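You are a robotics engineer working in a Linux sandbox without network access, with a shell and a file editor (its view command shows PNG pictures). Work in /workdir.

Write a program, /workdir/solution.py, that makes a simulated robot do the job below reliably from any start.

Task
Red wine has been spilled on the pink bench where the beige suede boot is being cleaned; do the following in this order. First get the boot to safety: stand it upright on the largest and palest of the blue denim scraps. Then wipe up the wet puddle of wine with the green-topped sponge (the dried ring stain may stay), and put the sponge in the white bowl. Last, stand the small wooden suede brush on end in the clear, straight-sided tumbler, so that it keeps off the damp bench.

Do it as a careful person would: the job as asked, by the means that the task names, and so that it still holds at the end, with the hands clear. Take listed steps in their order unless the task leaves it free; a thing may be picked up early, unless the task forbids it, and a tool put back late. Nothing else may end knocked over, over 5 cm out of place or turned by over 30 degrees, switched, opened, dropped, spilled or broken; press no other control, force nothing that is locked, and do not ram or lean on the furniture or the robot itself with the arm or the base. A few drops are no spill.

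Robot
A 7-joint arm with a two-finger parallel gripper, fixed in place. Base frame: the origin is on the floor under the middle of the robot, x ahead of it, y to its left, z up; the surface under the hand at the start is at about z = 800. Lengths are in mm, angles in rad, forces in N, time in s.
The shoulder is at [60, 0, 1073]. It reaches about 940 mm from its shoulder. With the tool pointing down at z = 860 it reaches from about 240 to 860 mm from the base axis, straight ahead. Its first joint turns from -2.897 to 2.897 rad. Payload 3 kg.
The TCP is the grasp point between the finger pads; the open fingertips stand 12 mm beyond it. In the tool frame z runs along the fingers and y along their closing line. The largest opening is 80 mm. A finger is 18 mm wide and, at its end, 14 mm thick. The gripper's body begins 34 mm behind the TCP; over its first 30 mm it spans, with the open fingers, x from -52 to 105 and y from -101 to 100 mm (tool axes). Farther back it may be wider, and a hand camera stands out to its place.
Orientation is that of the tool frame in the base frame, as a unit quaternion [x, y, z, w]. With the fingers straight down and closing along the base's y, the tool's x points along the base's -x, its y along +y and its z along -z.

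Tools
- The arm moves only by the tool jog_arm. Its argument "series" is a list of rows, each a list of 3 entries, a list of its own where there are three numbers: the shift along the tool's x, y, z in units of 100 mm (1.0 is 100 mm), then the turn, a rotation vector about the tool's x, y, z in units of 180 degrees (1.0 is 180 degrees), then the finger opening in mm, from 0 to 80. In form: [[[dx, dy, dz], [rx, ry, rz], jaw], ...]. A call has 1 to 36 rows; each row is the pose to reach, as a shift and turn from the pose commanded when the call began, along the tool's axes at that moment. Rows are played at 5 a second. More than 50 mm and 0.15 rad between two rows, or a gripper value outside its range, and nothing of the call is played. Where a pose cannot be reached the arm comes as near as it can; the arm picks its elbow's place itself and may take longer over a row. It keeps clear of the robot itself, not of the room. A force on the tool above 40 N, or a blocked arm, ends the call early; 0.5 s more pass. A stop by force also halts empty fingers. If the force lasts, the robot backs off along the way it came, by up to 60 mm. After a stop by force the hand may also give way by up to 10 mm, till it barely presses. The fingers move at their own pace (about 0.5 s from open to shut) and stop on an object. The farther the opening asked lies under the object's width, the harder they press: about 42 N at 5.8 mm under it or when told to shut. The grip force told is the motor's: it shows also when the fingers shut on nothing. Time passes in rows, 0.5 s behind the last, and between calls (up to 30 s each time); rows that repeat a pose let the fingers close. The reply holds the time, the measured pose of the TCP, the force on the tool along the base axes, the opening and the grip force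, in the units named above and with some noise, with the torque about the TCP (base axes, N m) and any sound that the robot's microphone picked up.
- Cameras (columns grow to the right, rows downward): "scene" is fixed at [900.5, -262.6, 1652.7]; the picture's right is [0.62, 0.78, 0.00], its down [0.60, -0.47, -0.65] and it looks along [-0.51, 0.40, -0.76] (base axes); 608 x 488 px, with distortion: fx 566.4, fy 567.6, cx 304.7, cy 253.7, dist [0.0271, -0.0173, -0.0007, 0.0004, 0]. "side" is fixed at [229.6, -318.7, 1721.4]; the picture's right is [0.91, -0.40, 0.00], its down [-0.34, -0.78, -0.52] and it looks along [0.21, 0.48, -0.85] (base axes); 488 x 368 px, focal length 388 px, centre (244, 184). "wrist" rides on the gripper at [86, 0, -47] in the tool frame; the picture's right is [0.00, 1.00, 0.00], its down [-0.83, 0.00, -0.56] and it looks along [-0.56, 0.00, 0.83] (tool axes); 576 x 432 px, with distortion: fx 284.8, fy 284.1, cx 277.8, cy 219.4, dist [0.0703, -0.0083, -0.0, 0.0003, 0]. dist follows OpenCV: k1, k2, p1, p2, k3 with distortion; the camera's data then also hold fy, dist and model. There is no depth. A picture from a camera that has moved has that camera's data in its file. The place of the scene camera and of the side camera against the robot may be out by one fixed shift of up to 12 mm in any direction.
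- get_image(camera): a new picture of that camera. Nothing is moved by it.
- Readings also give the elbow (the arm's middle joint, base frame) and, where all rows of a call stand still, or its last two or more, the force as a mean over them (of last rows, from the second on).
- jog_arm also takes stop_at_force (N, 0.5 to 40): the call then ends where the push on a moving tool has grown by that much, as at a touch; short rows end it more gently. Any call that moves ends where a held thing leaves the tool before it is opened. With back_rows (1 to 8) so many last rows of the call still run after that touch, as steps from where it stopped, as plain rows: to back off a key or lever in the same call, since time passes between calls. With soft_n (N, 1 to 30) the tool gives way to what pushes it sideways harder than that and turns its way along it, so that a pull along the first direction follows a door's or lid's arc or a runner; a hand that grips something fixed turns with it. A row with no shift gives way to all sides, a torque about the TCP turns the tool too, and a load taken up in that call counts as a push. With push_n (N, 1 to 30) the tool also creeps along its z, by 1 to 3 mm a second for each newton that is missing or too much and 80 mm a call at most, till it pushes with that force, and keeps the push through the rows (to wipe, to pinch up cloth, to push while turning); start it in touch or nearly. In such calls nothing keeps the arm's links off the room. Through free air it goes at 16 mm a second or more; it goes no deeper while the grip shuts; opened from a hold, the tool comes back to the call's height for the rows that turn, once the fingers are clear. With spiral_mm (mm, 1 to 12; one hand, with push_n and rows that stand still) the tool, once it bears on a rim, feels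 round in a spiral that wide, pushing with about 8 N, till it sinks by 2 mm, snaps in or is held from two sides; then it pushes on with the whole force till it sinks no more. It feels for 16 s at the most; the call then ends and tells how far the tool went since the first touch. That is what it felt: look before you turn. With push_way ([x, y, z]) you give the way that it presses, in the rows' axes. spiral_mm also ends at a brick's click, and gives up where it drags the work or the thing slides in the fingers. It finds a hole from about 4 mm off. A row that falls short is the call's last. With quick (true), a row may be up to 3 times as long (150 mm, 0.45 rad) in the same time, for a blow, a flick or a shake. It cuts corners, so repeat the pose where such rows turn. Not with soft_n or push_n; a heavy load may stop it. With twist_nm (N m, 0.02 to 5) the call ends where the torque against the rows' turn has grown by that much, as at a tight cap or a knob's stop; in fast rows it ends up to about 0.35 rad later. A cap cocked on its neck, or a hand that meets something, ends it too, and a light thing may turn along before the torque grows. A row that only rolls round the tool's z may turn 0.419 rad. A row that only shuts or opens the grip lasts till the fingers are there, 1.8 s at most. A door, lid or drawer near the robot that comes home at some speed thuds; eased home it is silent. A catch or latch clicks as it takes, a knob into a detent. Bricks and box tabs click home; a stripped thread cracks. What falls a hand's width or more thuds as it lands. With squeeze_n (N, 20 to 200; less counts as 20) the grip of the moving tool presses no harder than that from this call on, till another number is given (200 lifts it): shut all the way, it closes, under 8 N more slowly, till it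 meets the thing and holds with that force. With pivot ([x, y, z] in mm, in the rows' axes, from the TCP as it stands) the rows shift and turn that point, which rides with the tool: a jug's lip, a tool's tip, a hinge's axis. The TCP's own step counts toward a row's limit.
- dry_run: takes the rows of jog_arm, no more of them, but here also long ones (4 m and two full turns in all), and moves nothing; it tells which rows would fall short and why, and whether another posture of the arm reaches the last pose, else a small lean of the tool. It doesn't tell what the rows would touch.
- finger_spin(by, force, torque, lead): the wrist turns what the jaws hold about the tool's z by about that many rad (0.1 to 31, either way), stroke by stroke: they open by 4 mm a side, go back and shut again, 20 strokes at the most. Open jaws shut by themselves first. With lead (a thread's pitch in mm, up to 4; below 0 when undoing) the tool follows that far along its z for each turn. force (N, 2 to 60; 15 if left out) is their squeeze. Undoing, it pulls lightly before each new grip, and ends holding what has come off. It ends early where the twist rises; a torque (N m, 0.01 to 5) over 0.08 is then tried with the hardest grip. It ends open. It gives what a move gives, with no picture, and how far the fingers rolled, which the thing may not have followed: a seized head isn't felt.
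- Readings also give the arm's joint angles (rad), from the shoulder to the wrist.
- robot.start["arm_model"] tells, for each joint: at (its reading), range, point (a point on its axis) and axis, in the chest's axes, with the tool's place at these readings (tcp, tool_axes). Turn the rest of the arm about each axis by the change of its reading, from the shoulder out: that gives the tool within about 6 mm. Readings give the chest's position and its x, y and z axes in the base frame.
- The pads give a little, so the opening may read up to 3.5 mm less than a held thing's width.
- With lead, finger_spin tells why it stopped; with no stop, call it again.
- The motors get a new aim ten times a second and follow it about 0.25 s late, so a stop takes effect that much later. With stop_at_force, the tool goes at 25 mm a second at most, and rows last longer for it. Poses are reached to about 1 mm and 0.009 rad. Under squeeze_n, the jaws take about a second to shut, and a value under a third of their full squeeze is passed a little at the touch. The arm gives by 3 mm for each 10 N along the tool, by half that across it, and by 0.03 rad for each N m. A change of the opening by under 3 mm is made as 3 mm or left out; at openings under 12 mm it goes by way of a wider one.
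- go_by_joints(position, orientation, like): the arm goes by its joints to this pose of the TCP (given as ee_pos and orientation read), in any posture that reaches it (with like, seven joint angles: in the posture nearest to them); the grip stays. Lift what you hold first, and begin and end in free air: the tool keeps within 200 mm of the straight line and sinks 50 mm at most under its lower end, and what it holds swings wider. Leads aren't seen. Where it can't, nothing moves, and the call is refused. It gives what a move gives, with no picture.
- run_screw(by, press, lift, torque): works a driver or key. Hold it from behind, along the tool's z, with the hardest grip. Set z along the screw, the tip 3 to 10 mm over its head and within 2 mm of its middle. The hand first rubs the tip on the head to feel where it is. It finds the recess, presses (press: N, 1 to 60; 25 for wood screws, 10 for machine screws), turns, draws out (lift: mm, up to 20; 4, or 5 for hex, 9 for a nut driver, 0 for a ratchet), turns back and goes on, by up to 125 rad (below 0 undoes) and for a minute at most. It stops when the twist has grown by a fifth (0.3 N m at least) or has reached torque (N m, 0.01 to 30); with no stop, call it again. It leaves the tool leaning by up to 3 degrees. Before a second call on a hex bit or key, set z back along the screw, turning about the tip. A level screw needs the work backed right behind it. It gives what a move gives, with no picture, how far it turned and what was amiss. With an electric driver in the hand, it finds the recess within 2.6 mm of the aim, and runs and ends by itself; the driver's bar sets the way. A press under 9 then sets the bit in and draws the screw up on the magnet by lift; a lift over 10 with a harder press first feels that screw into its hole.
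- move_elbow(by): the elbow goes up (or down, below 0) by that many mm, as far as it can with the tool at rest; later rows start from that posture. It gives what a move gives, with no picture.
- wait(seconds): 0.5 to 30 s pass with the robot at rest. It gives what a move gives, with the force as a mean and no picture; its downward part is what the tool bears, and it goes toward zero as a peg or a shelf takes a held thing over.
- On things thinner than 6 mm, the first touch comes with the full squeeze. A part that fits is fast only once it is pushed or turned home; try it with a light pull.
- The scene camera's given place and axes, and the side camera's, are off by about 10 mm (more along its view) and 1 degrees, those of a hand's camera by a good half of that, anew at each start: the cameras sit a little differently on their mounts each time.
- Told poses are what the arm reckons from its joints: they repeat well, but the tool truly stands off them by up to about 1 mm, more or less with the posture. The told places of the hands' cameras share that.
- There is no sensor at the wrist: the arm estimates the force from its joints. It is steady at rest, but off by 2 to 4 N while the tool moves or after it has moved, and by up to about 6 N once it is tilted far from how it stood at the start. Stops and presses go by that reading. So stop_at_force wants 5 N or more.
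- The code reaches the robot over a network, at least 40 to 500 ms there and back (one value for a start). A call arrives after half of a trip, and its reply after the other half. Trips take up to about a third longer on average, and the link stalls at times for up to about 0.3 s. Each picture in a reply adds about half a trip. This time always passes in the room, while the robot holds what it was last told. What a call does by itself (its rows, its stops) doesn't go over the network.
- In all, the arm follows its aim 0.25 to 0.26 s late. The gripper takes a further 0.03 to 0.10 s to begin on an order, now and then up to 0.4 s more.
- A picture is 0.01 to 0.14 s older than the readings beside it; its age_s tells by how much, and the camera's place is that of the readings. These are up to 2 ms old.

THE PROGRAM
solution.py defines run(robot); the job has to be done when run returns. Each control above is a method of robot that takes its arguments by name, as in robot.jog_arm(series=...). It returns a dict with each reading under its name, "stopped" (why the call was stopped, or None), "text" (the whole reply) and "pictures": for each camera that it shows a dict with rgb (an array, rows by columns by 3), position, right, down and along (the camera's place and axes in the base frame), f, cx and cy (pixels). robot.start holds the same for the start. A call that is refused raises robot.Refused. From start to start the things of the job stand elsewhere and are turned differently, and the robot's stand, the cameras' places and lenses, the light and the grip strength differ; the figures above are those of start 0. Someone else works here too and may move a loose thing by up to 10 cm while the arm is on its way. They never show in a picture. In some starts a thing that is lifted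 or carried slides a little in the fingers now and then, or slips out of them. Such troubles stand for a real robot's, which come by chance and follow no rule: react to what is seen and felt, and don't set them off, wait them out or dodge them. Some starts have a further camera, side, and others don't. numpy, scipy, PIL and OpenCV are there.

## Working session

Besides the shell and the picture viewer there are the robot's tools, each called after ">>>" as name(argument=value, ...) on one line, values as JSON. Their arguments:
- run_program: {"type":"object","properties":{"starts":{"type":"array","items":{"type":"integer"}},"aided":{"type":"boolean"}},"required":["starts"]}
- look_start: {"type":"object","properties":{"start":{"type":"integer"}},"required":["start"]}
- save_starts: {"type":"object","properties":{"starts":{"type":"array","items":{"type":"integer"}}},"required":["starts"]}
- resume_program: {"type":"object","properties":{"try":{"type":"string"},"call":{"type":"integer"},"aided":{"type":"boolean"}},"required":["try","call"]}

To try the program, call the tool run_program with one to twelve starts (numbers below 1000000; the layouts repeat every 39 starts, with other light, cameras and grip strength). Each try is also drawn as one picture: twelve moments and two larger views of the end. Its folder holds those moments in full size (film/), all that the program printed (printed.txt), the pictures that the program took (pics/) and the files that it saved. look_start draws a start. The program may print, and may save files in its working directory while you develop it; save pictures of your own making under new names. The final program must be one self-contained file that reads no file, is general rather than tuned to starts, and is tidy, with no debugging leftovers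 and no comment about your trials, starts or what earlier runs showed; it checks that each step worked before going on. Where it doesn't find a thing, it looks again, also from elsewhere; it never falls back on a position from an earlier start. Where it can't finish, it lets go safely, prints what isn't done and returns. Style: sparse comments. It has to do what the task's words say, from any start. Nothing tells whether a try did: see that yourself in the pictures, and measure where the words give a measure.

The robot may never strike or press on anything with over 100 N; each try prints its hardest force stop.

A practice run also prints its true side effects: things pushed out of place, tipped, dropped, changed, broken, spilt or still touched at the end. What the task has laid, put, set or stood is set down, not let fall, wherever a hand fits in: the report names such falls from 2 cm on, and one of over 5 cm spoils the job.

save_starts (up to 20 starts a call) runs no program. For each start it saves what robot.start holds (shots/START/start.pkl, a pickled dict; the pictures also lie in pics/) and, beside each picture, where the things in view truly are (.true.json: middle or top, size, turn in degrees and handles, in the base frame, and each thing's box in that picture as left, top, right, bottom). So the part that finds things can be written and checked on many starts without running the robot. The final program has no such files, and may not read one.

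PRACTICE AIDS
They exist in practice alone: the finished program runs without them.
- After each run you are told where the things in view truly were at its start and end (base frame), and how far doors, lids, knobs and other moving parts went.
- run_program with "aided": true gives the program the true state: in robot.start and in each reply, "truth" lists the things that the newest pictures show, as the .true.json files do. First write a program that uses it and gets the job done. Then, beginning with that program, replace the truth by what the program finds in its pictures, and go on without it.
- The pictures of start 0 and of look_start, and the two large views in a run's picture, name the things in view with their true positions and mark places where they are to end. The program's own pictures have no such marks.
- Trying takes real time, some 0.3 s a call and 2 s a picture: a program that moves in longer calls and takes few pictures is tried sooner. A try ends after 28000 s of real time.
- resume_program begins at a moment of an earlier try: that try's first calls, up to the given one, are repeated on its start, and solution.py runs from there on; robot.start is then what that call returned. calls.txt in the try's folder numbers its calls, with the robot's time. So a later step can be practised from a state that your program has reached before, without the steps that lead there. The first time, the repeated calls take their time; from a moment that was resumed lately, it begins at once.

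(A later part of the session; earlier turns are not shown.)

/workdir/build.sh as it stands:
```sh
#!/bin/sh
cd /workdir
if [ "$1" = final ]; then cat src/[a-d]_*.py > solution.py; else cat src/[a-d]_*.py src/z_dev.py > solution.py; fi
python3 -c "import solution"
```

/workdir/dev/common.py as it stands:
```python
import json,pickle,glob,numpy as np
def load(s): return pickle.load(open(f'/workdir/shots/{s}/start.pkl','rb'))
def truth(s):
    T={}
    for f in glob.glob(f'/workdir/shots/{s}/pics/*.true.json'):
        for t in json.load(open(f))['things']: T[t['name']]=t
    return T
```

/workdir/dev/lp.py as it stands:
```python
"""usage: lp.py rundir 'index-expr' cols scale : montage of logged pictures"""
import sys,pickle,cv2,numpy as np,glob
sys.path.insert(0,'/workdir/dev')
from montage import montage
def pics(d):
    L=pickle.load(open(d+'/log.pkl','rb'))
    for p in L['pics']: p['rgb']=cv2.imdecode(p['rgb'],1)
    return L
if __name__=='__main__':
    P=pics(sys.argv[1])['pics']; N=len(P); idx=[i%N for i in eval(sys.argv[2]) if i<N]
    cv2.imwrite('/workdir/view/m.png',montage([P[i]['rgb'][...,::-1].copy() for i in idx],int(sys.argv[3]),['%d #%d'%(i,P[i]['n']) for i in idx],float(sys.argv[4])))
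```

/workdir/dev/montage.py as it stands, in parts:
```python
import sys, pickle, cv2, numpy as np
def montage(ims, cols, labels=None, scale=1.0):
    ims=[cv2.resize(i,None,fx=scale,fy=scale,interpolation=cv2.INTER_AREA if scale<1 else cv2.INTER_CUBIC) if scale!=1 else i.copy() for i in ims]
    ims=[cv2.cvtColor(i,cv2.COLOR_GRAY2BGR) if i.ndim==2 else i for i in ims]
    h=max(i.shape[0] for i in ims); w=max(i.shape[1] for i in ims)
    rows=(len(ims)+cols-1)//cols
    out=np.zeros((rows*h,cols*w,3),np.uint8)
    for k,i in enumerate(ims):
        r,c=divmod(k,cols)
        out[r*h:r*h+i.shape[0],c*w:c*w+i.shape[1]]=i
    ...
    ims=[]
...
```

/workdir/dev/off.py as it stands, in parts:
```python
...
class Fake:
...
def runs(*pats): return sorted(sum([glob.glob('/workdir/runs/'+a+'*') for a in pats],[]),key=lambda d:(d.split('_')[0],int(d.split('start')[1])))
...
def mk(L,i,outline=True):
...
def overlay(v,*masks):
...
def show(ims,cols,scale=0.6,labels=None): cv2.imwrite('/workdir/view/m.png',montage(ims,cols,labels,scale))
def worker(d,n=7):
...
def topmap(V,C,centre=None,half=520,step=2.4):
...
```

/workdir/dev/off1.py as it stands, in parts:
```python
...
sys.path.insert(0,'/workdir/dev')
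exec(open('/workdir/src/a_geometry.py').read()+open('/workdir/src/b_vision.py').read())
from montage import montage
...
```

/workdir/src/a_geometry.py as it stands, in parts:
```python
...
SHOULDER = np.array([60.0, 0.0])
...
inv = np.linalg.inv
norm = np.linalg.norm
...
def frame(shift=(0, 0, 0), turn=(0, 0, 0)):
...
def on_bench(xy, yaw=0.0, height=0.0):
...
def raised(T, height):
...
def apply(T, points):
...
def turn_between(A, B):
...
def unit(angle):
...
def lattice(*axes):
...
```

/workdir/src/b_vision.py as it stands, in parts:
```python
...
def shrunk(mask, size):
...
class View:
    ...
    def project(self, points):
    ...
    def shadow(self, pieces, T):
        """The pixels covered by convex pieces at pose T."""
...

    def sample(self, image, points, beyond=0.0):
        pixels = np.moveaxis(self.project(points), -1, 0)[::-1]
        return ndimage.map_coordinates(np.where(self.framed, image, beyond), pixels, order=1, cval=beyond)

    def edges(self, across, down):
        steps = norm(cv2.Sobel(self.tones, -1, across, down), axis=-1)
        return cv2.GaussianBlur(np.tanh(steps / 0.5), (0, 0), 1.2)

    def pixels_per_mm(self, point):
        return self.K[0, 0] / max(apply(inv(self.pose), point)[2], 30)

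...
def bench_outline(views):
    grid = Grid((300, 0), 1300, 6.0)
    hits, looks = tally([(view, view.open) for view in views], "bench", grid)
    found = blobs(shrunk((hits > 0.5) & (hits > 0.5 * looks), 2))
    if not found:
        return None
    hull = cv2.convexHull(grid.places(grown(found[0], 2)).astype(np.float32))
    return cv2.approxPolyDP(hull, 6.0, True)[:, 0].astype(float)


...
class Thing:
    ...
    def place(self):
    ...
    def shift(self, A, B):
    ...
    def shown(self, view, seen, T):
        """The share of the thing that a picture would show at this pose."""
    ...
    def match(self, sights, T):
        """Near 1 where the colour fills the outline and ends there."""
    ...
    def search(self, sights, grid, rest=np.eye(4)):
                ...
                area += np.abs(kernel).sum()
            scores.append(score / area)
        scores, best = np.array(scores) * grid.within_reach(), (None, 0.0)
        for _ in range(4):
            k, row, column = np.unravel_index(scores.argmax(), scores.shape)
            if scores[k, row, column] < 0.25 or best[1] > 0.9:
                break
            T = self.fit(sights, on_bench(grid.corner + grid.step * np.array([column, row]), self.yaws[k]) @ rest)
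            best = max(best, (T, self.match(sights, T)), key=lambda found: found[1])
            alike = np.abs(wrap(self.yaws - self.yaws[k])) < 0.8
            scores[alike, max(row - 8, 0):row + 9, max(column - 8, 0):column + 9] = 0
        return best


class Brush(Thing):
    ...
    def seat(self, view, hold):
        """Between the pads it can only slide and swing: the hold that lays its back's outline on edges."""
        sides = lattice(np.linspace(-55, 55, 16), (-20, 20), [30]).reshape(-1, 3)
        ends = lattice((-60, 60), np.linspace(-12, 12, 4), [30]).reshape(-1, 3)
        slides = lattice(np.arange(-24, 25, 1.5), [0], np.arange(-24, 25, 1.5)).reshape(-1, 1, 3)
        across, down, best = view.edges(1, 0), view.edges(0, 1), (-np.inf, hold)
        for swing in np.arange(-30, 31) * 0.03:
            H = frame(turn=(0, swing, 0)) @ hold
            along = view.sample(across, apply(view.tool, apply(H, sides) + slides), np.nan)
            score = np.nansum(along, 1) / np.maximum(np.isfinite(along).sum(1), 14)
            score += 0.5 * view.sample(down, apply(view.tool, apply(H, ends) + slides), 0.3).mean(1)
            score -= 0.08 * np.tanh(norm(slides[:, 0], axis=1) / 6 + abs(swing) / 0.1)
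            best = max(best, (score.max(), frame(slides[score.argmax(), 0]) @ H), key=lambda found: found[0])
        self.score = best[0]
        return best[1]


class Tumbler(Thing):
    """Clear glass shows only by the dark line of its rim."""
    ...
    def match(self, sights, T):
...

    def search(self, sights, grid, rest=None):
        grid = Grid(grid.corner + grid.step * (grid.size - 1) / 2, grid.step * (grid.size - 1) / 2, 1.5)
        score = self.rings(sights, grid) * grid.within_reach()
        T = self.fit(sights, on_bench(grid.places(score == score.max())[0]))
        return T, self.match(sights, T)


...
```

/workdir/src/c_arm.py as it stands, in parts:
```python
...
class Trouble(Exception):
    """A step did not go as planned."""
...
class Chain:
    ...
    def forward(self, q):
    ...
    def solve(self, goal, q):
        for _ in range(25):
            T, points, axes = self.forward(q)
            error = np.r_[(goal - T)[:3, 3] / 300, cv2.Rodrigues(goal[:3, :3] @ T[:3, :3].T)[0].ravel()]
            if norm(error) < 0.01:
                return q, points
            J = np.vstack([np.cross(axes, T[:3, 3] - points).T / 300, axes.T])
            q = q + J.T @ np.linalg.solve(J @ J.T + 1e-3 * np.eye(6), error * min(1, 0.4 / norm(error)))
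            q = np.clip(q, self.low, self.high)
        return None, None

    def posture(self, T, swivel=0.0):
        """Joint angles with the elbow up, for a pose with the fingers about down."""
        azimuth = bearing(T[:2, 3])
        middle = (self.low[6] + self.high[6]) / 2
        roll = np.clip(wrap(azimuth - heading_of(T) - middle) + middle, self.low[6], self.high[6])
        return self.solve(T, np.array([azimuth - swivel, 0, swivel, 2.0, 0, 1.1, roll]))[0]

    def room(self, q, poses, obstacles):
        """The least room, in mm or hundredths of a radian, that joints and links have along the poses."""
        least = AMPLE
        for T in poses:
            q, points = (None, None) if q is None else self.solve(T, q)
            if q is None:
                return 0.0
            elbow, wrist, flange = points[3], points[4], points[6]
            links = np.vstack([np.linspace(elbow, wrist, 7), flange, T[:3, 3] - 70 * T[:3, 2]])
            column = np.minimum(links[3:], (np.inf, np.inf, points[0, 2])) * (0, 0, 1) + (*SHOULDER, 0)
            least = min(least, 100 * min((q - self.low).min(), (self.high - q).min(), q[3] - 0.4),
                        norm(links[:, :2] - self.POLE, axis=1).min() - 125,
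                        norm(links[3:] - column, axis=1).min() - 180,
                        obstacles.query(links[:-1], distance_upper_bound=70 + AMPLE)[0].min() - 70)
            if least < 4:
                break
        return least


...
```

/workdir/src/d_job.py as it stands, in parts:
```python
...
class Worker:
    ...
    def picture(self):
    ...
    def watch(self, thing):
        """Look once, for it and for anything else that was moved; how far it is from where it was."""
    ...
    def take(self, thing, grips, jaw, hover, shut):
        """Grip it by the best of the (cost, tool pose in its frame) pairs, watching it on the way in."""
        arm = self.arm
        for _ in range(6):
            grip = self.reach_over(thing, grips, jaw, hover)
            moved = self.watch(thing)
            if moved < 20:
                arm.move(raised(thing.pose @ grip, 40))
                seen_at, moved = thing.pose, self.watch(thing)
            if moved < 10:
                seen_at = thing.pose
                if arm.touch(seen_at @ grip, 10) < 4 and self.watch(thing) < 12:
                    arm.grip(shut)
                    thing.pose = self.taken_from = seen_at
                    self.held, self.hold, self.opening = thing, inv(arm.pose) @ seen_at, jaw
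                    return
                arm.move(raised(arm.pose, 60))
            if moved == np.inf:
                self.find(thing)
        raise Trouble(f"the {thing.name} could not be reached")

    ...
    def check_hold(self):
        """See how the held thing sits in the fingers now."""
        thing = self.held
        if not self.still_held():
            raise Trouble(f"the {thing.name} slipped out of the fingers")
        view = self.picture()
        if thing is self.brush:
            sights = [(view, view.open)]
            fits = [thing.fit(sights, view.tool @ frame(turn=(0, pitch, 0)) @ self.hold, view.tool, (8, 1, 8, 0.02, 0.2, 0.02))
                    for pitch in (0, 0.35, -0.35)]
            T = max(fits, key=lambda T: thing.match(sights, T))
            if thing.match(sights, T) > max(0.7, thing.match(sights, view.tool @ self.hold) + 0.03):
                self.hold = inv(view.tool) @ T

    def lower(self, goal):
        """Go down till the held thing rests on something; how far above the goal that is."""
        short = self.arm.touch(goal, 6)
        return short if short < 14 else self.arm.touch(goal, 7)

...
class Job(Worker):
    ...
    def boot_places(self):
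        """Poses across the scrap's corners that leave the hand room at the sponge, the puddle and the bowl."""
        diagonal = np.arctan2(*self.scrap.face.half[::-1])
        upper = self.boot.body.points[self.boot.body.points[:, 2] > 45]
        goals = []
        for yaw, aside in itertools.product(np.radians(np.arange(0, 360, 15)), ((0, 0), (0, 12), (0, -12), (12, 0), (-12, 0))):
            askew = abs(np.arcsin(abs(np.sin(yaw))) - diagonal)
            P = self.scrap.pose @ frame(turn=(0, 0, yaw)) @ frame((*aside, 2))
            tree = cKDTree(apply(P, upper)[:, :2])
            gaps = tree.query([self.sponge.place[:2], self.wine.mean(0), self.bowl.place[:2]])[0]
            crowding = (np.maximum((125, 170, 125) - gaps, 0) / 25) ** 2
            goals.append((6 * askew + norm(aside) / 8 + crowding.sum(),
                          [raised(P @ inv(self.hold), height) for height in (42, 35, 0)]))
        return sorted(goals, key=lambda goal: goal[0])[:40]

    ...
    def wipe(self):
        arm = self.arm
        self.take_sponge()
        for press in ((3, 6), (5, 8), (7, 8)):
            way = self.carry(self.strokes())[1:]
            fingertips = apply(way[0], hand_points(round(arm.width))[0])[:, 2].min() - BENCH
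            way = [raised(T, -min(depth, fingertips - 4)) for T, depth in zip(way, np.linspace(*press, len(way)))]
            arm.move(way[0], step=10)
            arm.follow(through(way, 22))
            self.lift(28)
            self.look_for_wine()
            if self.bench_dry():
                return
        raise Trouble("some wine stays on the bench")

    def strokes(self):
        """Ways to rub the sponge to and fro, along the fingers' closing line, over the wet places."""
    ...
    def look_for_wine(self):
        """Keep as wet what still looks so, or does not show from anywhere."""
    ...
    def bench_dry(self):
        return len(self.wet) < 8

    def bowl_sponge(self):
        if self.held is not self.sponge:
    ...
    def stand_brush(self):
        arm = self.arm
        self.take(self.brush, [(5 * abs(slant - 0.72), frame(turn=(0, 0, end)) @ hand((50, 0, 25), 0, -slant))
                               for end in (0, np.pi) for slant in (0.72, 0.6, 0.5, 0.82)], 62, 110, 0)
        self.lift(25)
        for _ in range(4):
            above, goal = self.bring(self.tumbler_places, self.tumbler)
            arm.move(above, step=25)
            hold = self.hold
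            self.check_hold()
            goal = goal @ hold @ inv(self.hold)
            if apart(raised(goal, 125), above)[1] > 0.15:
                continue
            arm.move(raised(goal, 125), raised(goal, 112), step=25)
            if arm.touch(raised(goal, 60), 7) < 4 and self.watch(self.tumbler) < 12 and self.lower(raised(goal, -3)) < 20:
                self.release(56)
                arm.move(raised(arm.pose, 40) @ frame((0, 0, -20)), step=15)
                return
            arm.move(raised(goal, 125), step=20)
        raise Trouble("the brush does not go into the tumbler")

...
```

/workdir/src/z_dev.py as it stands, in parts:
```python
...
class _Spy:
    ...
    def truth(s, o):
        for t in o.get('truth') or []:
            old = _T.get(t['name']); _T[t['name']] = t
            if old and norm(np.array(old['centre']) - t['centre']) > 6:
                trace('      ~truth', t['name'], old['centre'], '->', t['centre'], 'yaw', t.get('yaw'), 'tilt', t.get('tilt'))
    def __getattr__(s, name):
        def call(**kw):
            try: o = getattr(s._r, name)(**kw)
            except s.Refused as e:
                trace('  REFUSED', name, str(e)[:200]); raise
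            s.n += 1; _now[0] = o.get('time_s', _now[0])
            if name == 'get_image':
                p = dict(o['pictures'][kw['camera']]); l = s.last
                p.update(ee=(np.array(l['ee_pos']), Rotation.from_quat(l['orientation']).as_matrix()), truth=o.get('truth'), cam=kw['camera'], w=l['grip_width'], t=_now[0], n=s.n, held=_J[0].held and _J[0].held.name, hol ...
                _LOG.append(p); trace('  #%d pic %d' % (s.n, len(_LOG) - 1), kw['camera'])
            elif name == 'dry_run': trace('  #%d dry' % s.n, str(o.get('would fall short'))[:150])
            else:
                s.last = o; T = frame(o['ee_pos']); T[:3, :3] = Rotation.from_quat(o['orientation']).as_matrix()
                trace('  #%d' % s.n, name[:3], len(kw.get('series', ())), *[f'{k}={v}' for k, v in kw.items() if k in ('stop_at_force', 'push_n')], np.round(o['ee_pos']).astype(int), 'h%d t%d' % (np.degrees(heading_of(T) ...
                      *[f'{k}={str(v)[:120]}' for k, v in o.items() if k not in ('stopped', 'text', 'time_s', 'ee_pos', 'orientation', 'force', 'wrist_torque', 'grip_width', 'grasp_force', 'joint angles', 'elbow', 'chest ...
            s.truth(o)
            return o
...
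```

View /workdir/view/m.png

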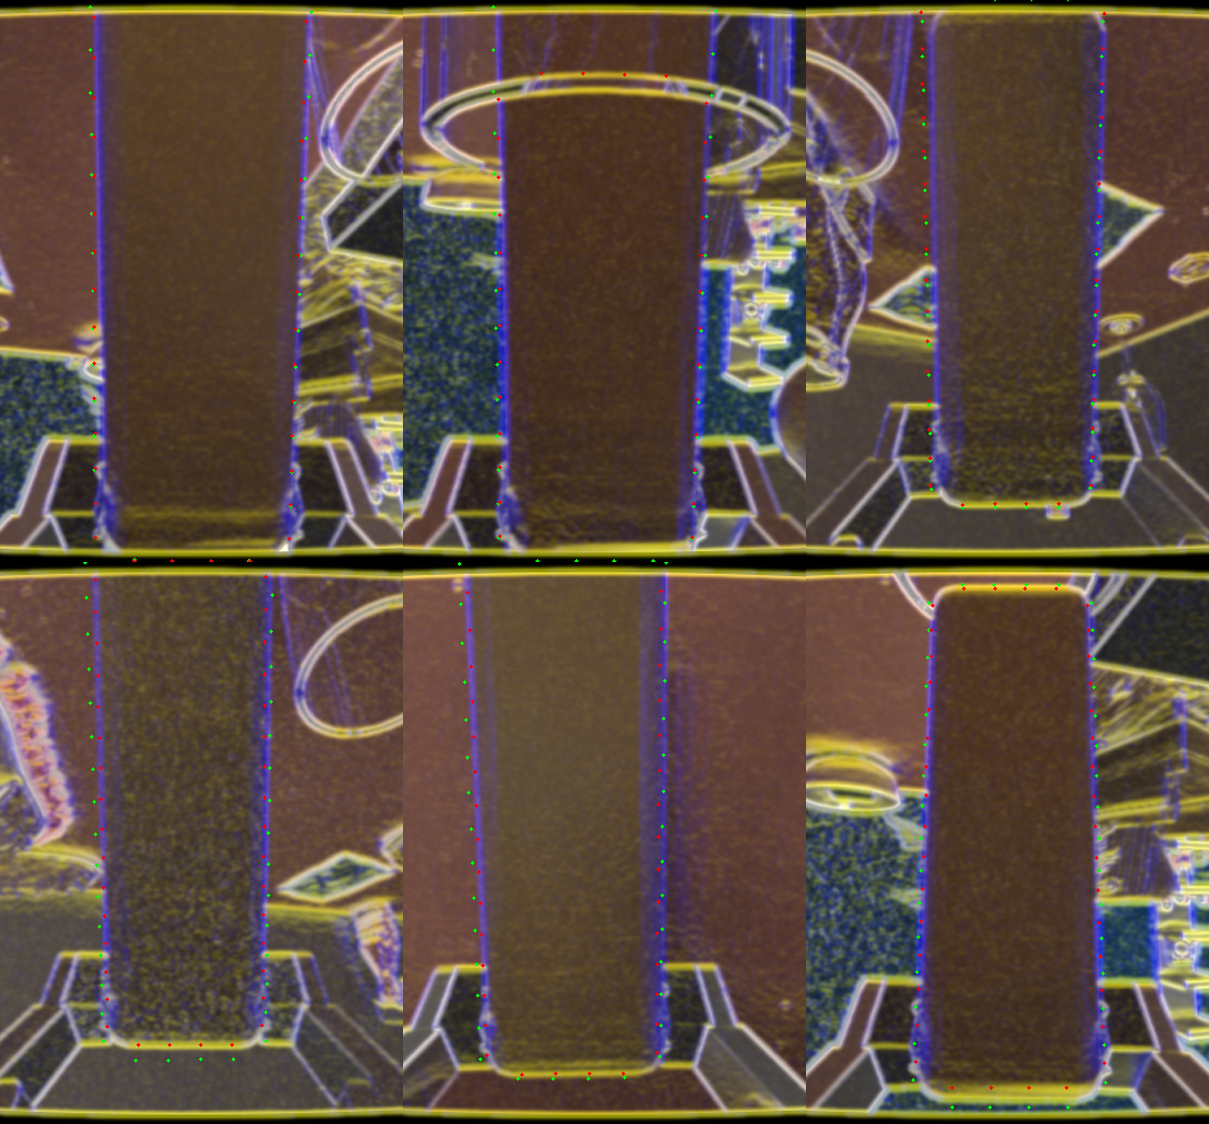

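```bash
cd /workdir && python3 - <<'E'
p='/workdir/src/b_vision.py'; s=open(p).read()
s=s.replace("np.where(self.framed, image, beyond)","np.where(shrunk(self.framed, 4), image, beyond)")
s=s.replace("(-20, 20), [30]","(-19.2, 19.2), [30]").replace("lattice((-60, 60), np.linspace(-12, 12, 4), [30])","lattice((-59, 59), np.linspace(-12, 12, 4), [30])")
s=s.replace("lattice(np.arange(-24, 25, 1.5), [0], np.arange(-24, 25, 1.5))","lattice(np.arange(-22, 23, 2), np.linspace(-1.5, 1.5, 5), np.arange(-22, 23, 2))")
s=s.replace("np.arange(-30, 31) * 0.03","np.arange(-28, 29) * 0.03").replace("(0, 0), 1.2)\n\n    def pixels","(0, 0), 1.6)\n\n    def pixels")
open(p,'w').write(s)
E
cat > /tmp/t.py <<'E'
exec(open('/workdir/dev/off.py').read())
b=Brush(); rng=np.random.default_rng(0)
for d in runs('012','010','009'):
    L=pics(d); idx=[i for i,p in enumerate(L['pics']) if p['held']=='brush']
    if not idx: continue
    h=L['pics'][idx[0]]['hold']; o=[]
    for i in idx[:5]:
        if i>idx[0]+5 or 900<L['pics'][i]['ee'][0][2]<1000: continue
        v=mk(L,i); t=time.time()
        h1=b.seat(v,h); dt=time.time()-t; s=b.score
        h2=b.seat(v,frame((rng.uniform(-10,10),0,rng.uniform(-10,10)),(0,rng.uniform(-.4,.4),0))@h)
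        o.append('%.0f/%.0f(%.2f)'%(b.shift(h,h1),b.shift(h,h2),s))
    print(d[-10:],*o,'%.1f'%dt,(inv(h)@h1)[:3,3],np.degrees(turn_between(h,h1))[1].round(1))
E
python3 /tmp/t.py
```

```text
009_start0 0/1(1.11) 0/6(1.25) 0/1(1.25) 0/3(1.17) 1/1(1.11) 0.4 [-0.  -0.7 -0. ] 0.0
010_start2 3/2(1.03) 3/3(1.07) 3/3(1.10) 3/3(1.19) 0.4 [-0.5 -0.7 -1.3] 1.7
010_start3 0/1(1.01) 1/2(1.07) 1/1(1.07) 0/3(1.13) 0.5 [ 0. -0.  0.] 0.0
010_start4 0/11(0.87) 1/4(0.95) 1/12(0.95) 1/2(0.98) 0.4 [-0.   0.7  0. ] 0.0
010_start5 1/2(1.06) 1/3(1.09) 1/3(1.09) 1/3(1.09) 0.5 [-0.   0.7  0. ] 0.0
010_start6 1/2(1.08) 1/3(1.12) 1/2(1.12) 1/3(1.14) 0.5 [-0.  -0.7  0. ] 0.0
012_start7 5/4(0.98) 5/4(1.05) 5/4(1.04) 4/5(1.09) 0.4 [ 3.7 -0.  -2.6] 0.0
012_start8 1/1(1.04) 1/3(1.13) 1/2(1.11) 2/1(1.09) 1/1(1.11) 0.4 [-0.  -0.7 -0. ] 0.0
012_start9 2/2(1.00) 1/2(1.08) 1/3(1.08) 5/5(1.13) 3/3(1.08) 0.4 [-1.   0.7 -0.5] -1.7
12_start10 0/2(1.05) 1/2(1.11) 1/3(1.11) 1/3(1.13) 1/2(1.13) 0.4 [-0.   0.7  0. ] 0.0
12_start11 3/4(1.11) 0/2(1.12) 3/2(1.09) 0/2(1.27) 3/3(1.15) 0.5 [ 0.5 -0.8 -1.3] -1.7
12_start12 3/2(1.05) 3/1(1.05) 3/2(1.06) 3/4(1.15) 0.4 [-0.8  0.  -1.5] 1.7
```

```bash
cd /workdir && python3 - <<'E'
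p='/workdir/src/b_vision.py'; s=open(p).read()
s=s.replace('''    def search(self, sights, grid, rest=None):''','''    def surrounds(self, view):
        """Whether the near side of the rim crosses the plain back of the brush."""
        x, y = (view.pose - self.pose)[:2, 3]
        arc = np.c_[unit(np.arctan2(y, x) + np.linspace(-0.4, 0.4, 15)).T * self.RIM, np.full(15, self.HEIGHT)]
        arcs = apply(self.pose, arc + lattice([0], [0], np.arange(-8, 8.1, 0.5)).reshape(-1, 1, 3))
        self.score = view.sample(view.edges(0, 1), arcs).mean(1).max()
        return view.sample(view.edges(0, 1), arcs).mean(1).max() > 0.3

    def search(self, sights, grid, rest=None):''')
open(p,'w').write(s)
E
cat > /tmp/t.py <<'E'
exec(open('/workdir/dev/off.py').read())
b=Tumbler()
for d in runs('012','010','009'):
    L=pics(d); o=[]
    for i,p in enumerate(L['pics']):
        if p['held']=='brush' and 960<p['ee'][0][2]<1000 and len(o)<3:
            v=mk(L,i)
            if 'tumbler' not in v.T: continue
            b.pose=on_bench(v.T['tumbler']['centre'][:2]); b.surrounds(v); s=b.score
            b.pose=raised(b.pose,25); b.surrounds(v); o.append('%.2f/%.2f'%(s,b.score))
    print(d[-10:],*o)
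E
python3 /tmp/t.py
```

```text
009_start0 0.92/0.09
010_start1
010_start2 0.89/0.10
010_start3 0.93/0.07
010_start4 0.81/0.13
010_start5 0.60/0.18
010_start6 0.86/0.23
010_start7
010_start8
012_start7 0.64/0.27 0.67/0.25 0.67/0.26
012_start8 0.74/0.19 0.86/0.12 0.86/0.13
012_start9 0.70/0.19
12_start10 0.92/0.12 0.93/0.13 0.91/0.12
12_start11 0.37/0.12 0.90/0.19
12_start12 0.80/0.15
```

```bash
cd /workdir && python3 - <<'E'
p='/workdir/src/b_vision.py'; s=open(p).read()
a=s.index("    def sample(self"); b=s.index("    def pixels_per_mm")
s=s[:a]+'''    def sample(self, image, points):
        return ndimage.map_coordinates(image, np.moveaxis(self.project(points), -1, 0)[::-1], order=1, cval=np.nan)

    def edges(self, across, down):
        steps = norm(cv2.Sobel(self.tones, -1, across, down), axis=-1)
        return np.where(shrunk(self.framed, 4), cv2.GaussianBlur(np.tanh(2 * steps), (0, 0), 1.6), np.nan)

'''+s[b:]
s=s.replace("apply(H, sides) + slides), np.nan)","apply(H, sides) + slides))")
s=s.replace("0.5 * view.sample(down, apply(view.tool, apply(H, ends) + slides), 0.3).mean(1)","0.5 * np.nan_to_num(view.sample(down, apply(view.tool, apply(H, ends) + slides)), nan=0.3).mean(1)")
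s=s.replace("        self.score = best[0]\n","")
s=s.replace('''        self.score = view.sample(view.edges(0, 1), arcs).mean(1).max()
        return view.sample(view.edges(0, 1), arcs).mean(1).max() > 0.3''','''        return np.nan_to_num(view.sample(view.edges(0, 1), arcs), nan=0.5).mean(1).max() > 0.4''')
open(p,'w').write(s)

p='/workdir/src/d_job.py'; s=open(p).read()
a=s.index("        if thing is self.brush:\n            sights"); b=s.index("    def lower(")
s=s[:a]+'''        if thing is self.brush:
            hold = thing.seat(view, self.hold)
            if thing.shift(hold, self.hold) > 6:
                self.hold = hold

'''+s[b:]
s=s.replace("and self.watch(self.tumbler) < 12 and self.lower","and self.tumbler.surrounds(self.picture()) and self.lower")
open(p,'w').write(s)

p='/workdir/src/c_arm.py'; s=open(p).read()
s=s.replace("                return q, points\n","                return q\n").replace("        return None, None\n","        return None\n")
s=s.replace("0, 1.1, roll]))[0]","0, 1.1, roll]))")
s=s.replace('''            q, points = (None, None) if q is None else self.solve(T, q)
            if q is None:
                return 0.0
            elbow, wrist, flange = points[3], points[4], points[6]
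            links = np.vstack([np.linspace(elbow, wrist, 7), flange, T[:3, 3] - 70 * T[:3, 2]])
            column = np.minimum(links[3:], (np.inf, np.inf, points[0, 2])) * (0, 0, 1) + (*SHOULDER, 0)
''','''            q = None if q is None else self.solve(T, q)
            if q is None:
                return 0.0
            _, points, axes = self.forward(q)
            forearm = np.linspace(points[3], points[4], 7)
            plate = forearm[4:] + np.outer((40, 60, 70), axes[5])
            links = np.vstack([forearm, plate, points[6], T[:3, 3] - 70 * T[:3, 2]])
            column = np.minimum(links[3:], (np.inf, np.inf, points[0, 2])) * (0, 0, 1) + (*SHOULDER, 0)
''')
open(p,'w').write(s)
E
grep -n "spot brush True <485" -B12 runs/012_start11/trace.txt | cut -c1-120; grep -n "spot sponge True <694" -B12 -A6 runs/012_start9/trace.txt | cut -c1-160;  grep -n "look_for_wine" -B6 runs/012_start9/trace.txt | cut -c1-160
```

```text
259- 191.8   #122 jog 1 [ 308  -60 1010] h-166 t24 F [0.3, 1.1, -1.0] w 61.90 0.10 q [ 0.5 -0.7 -0.6  2.7 -0.4  1.5 -3.2
260- 193.3   #123 jog 4 [ 410  -85 1100] h-166 t0 F [0.4, 0.9, -1.1] w 61.90 0.10 q [ 0.5 -0.8 -0.6  2.6 -0.5  1.3 -3.2]
261- 194.7   #124 jog 3 [ 410  -85 1100] h-166 t0 F [0.9, 1.1, -0.8] w 79.90 0.00 q [ 0.5 -0.8 -0.6  2.6 -0.5  1.3 -3.2]
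262- 194.7 let_go cpu 0.0
263- 199.8   #125 go_ 0 [ 357 -237 1260] h-38 t8 F [0.4, 0.9, -0.8] w 79.90 0.10 q [-0.7 -0.4 -0.   2.  -0.   1.7  0. ] 
264- 199.8   #126 pic 48 wrist
265- 202.2   #127 go_ 0 [ 439   -8 1260] h-1 t8 F [0.2, 0.0, -0.6] w 79.90 0.10 q [-0.  -0.4  0.   2.  -0.   1.7  0. ] 
266- 202.2   #128 pic 49 wrist
267- 204.3   #129 go_ 0 [ 368  223 1260] h35 t8 F [-0.1, -0.3, -1.1] w 79.90 0.00 q [ 0.6 -0.4  0.   2.   0.   1.7 -0. ]
268- 204.3   #130 pic 50 wrist
269- 204.3 spot boot True <641.7 254.3 800.0 0.0 0.0 -39.4> err [0.7 0.3] yaw -1 m 0.95 cpu 0.1
270- 204.3 spot bowl True <439.2 456.6 800.0 0.0 0.0 0.0> err [ 0.2 -1.4] yaw  m 0.91 cpu 0.0
271: 204.3 spot brush True <485.4 606.5 800.0 0.0 0.0 0.3> err [156.4 653.5] yaw -14 m 0.87 cpu 0.3
65-  58.6   #36 go_ 0 [ 706 -173 1100] h-50 t0 F [-0.1, 0.5, 1.6] w 52.50 0.00 q [-0.3  0.4  0.   1.5 -0.   1.3  0.6] 
66-  60.4   #37 jog 5 [ 707 -173  955] h-50 t16 F [-0.6, 0.3, 1.0] w 80.10 0.00 q [-0.2  0.5 -0.1  1.7 -0.3  0.9  0.8] 
67-  60.4 reach_over sponge cpu 0.0
68-  60.4   #38 pic 14 wrist
69-  60.4 spot sponge True <705.1 -170.7 800.0 0.0 0.0 129.9> err [-2.9  3.3] yaw  m 0.96 cpu 0.0
70-  60.4 watch sponge 2.80 cpu 0.1
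71-  62.5   #39 jog 3 [ 705 -171  864] h-49 t16 F [-0.7, 0.4, 1.3] w 80.10 0.10 q [-0.1  0.6 -0.1  1.8 -0.3  0.8  0.9] 
72-  62.5   #40 pic 15 wrist
73-  62.5 spot sponge True <704.1 -168.0 800.0 0.0 0.0 129.9> err [-3.9  6. ] yaw  m 1.00 cpu 0.0
74-  62.5 watch sponge 2.90 cpu 0.1
75-  66.1   #41 jog 11 stop_at_force=10 [ 704 -168  824] h-49 t15 F [-1.0, 0.6, 4.9] w 80.10 0.00 q [-0.1  0.7 -0.1  1.8 -0.3  0.7  0.9] 
76-  66.1   #42 pic 16 wrist
77:  66.1 spot sponge True <694.9 -168.5 800.0 0.0 0.0 129.9> err [-13.1   5.5] yaw  m 0.81 cpu 0.0
78-  66.1 watch sponge 9.25 cpu 0.1
79-  68.6   #43 jog 3 [ 704 -168  825] h-49 t16 F [-1.4, 2.4, 5.0] w 33.60 9.60 q [-0.1  0.7 -0.1  1.8 -0.4  0.7  0.9] 
80-  69.8   #44 jog 2 [ 703 -167  849] h-49 t15 F [-0.1, 0.1, -0.8] w 33.60 9.10 q [-0.1  0.6 -0.1  1.8 -0.3  0.7  0.9] 
81-  69.8       ~truth sponge [707.0, -176.0, 817.0] -> [706.0, -175.0, 839.0] yaw None tilt None
82-  69.8   #45 pic 17 wrist
83-  69.8 check_hold sponge off [ 4. -7. -1.] tilt None w 33.60 <4.5 0.3 24.3 -179.1 -3.8 17.3> cpu 0.1
101-  98.1   #53 jog 27 [ 432 -230  971] h-12 t16 F [-0.2, 2.2, 0.9] w 33.60 9.20 q [ 0.3 -0.1 -0.8  2.3 -0.1  1.1 -0.2] 
102-  98.1       ~truth sponge [386.0, -220.0, 835.0] -> [434.0, -231.0, 959.0] yaw None tilt None
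103-  98.1   #54 pic 20 wrist
104-  98.1 check_hold sponge off [ 6. -2. -5.] tilt None w 33.60 <4.5 0.3 24.3 -179.1 -3.8 17.3> cpu 0.1
105-  98.1 carry cpu 0.2
106-  98.1   #55 pic 21 wrist
107:  98.1 look_for_wine 5 cpu 0.2
```

```bash
cd /workdir && cat > /tmp/t.py <<'E'
exec(open('/workdir/dev/off.py').read())
ims=[]
L=pics('runs/012_start11'); w=Job(Fake(11))
for i in (49,50):
    v=mk(L,i); ims.append(overlay(v,v.colours['tan']&v.seen,v.shadow(w.brush.face.pieces,on_bench((485,606),0)),v.seen))
L=pics('runs/012_start9')
for i in (15,16):
    v=mk(L,i); ims.append(overlay(v,v.colours['green']&v.seen,v.shadow(w.sponge.face.pieces,on_bench(v.T['sponge']['centre'][:2],np.radians(130))),v.seen))
v=mk(L,21); ims.append(overlay(v,v.colours['wine'],v.shadow([np.c_[L['wine'],np.full(len(L['wine']),800)]],np.eye(4)),v.seen))
w,V,L=worker('runs/012_start7'); im,px=topmap(V,L['clutter'],(560,220),260,1.2); ims.append(im[::-1].copy())
show(ims,3,0.85)
E
python3 /tmp/t.py
```

```text
(no output)
```

View /workdir/view/m.png

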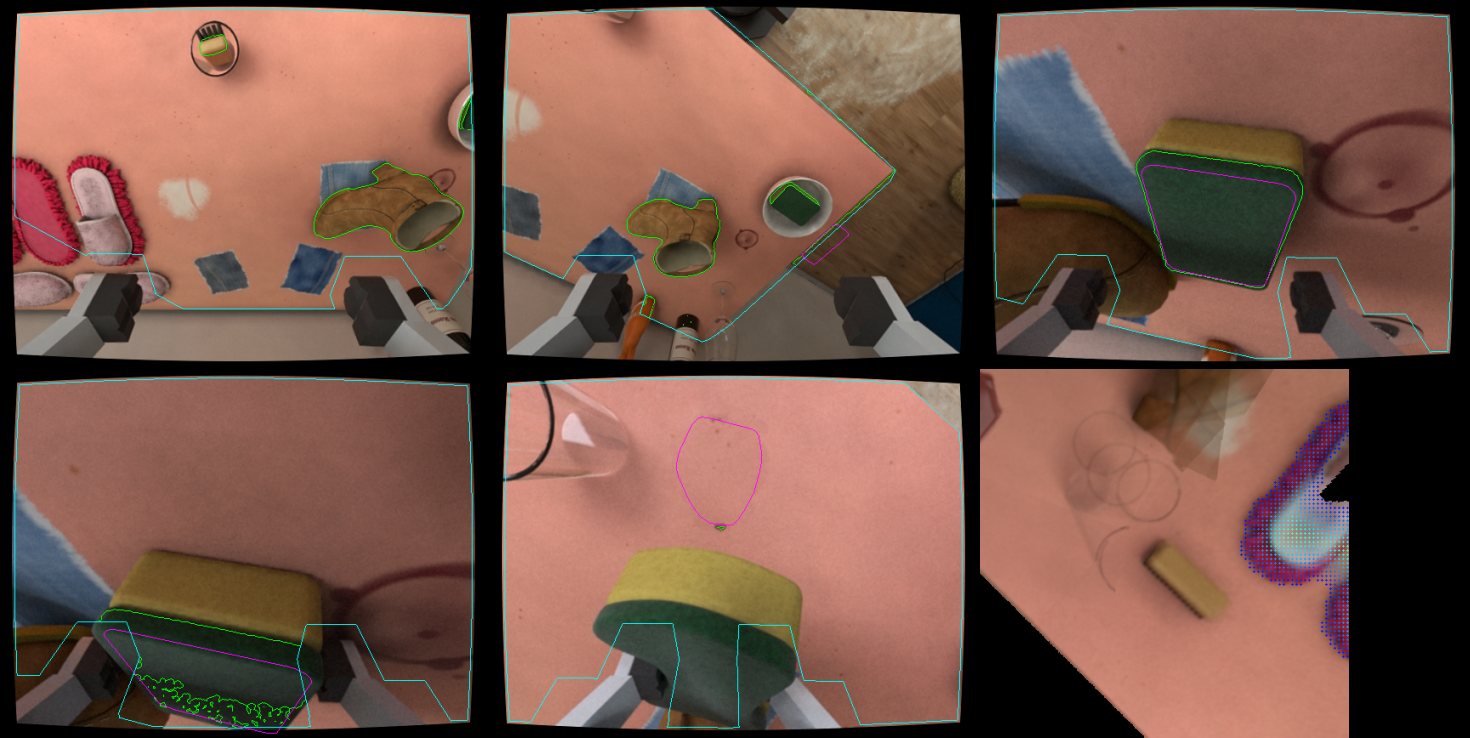

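```bash
cd /workdir && python3 - <<'E'
p='/workdir/src/b_vision.py'; s=open(p).read()
s=s.replace('''            best = max(best, (T, self.match(sights, T)), key=lambda found: found[1])
''','''            if max(self.shown(*sight, T) for sight in sights) > 0.35:
                best = max(best, (T, self.match(sights, T)), key=lambda found: found[1])
''')
open(p,'w').write(s)
p='/workdir/src/d_job.py'; s=open(p).read()
s=s.replace("< 4 and self.watch(thing) < 12:","< 4 and (self.watch(thing) < 18 or self.is_at(thing, seen_at)):")
s=s.replace("(self.watch(thing) < 18 or self.is_at(thing, seen_at)):","self.watch(thing) < 18:")
s=s.replace('''            self.look_for_wine()
            if self.bench_dry():
                return
        raise Trouble("some wine stays on the bench")
''','''            self.look_for_wine()
            if len(self.wet) < 8:
                break
        if not self.bench_dry():
            raise Trouble("some wine stays on the bench")
''')
s=s.replace("return len(self.wet) < 8\n\n    def bowl_sponge","return len(self.wet) < 0.03 * len(self.wine)\n\n    def bowl_sponge")
s=s.replace('''            tree = cKDTree(apply(P, upper)[:, :2])
            gaps = tree.query([self.sponge.place[:2], self.wine.mean(0), self.bowl.place[:2]])[0]
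            crowding = (np.maximum((125, 170, 125) - gaps, 0) / 25) ** 2
''','''            gaps = norm(apply(P, points)[:, None, :2] - sites, axis=2) + np.maximum(60 - points[:, 2:], 0)
            crowding = (np.maximum((130, 170, 125) - gaps.min(0), 0) / 25) ** 2
''')
s=s.replace('''        upper = self.boot.body.points[self.boot.body.points[:, 2] > 45]
        goals = []
''','''        sites = np.array([self.sponge.place[:2], self.wine.mean(0), self.bowl.place[:2]])
        points, goals = self.boot.body.points, []
''')
open(p,'w').write(s)
p='/workdir/src/z_dev.py'; s=open(p).read()
s=s.replace("            old = _T.get(t['name']); _T[t['name']] = t\n","            if t['name'] == 'mop sole': continue\n            old = _T.get(t['name']); _T[t['name']] = t\n")
s=s.replace("'mean force') and","'mean force', 'stops so far') and")
open(p,'w').write(s)
E
./build.sh
```

```text
(no output)
```

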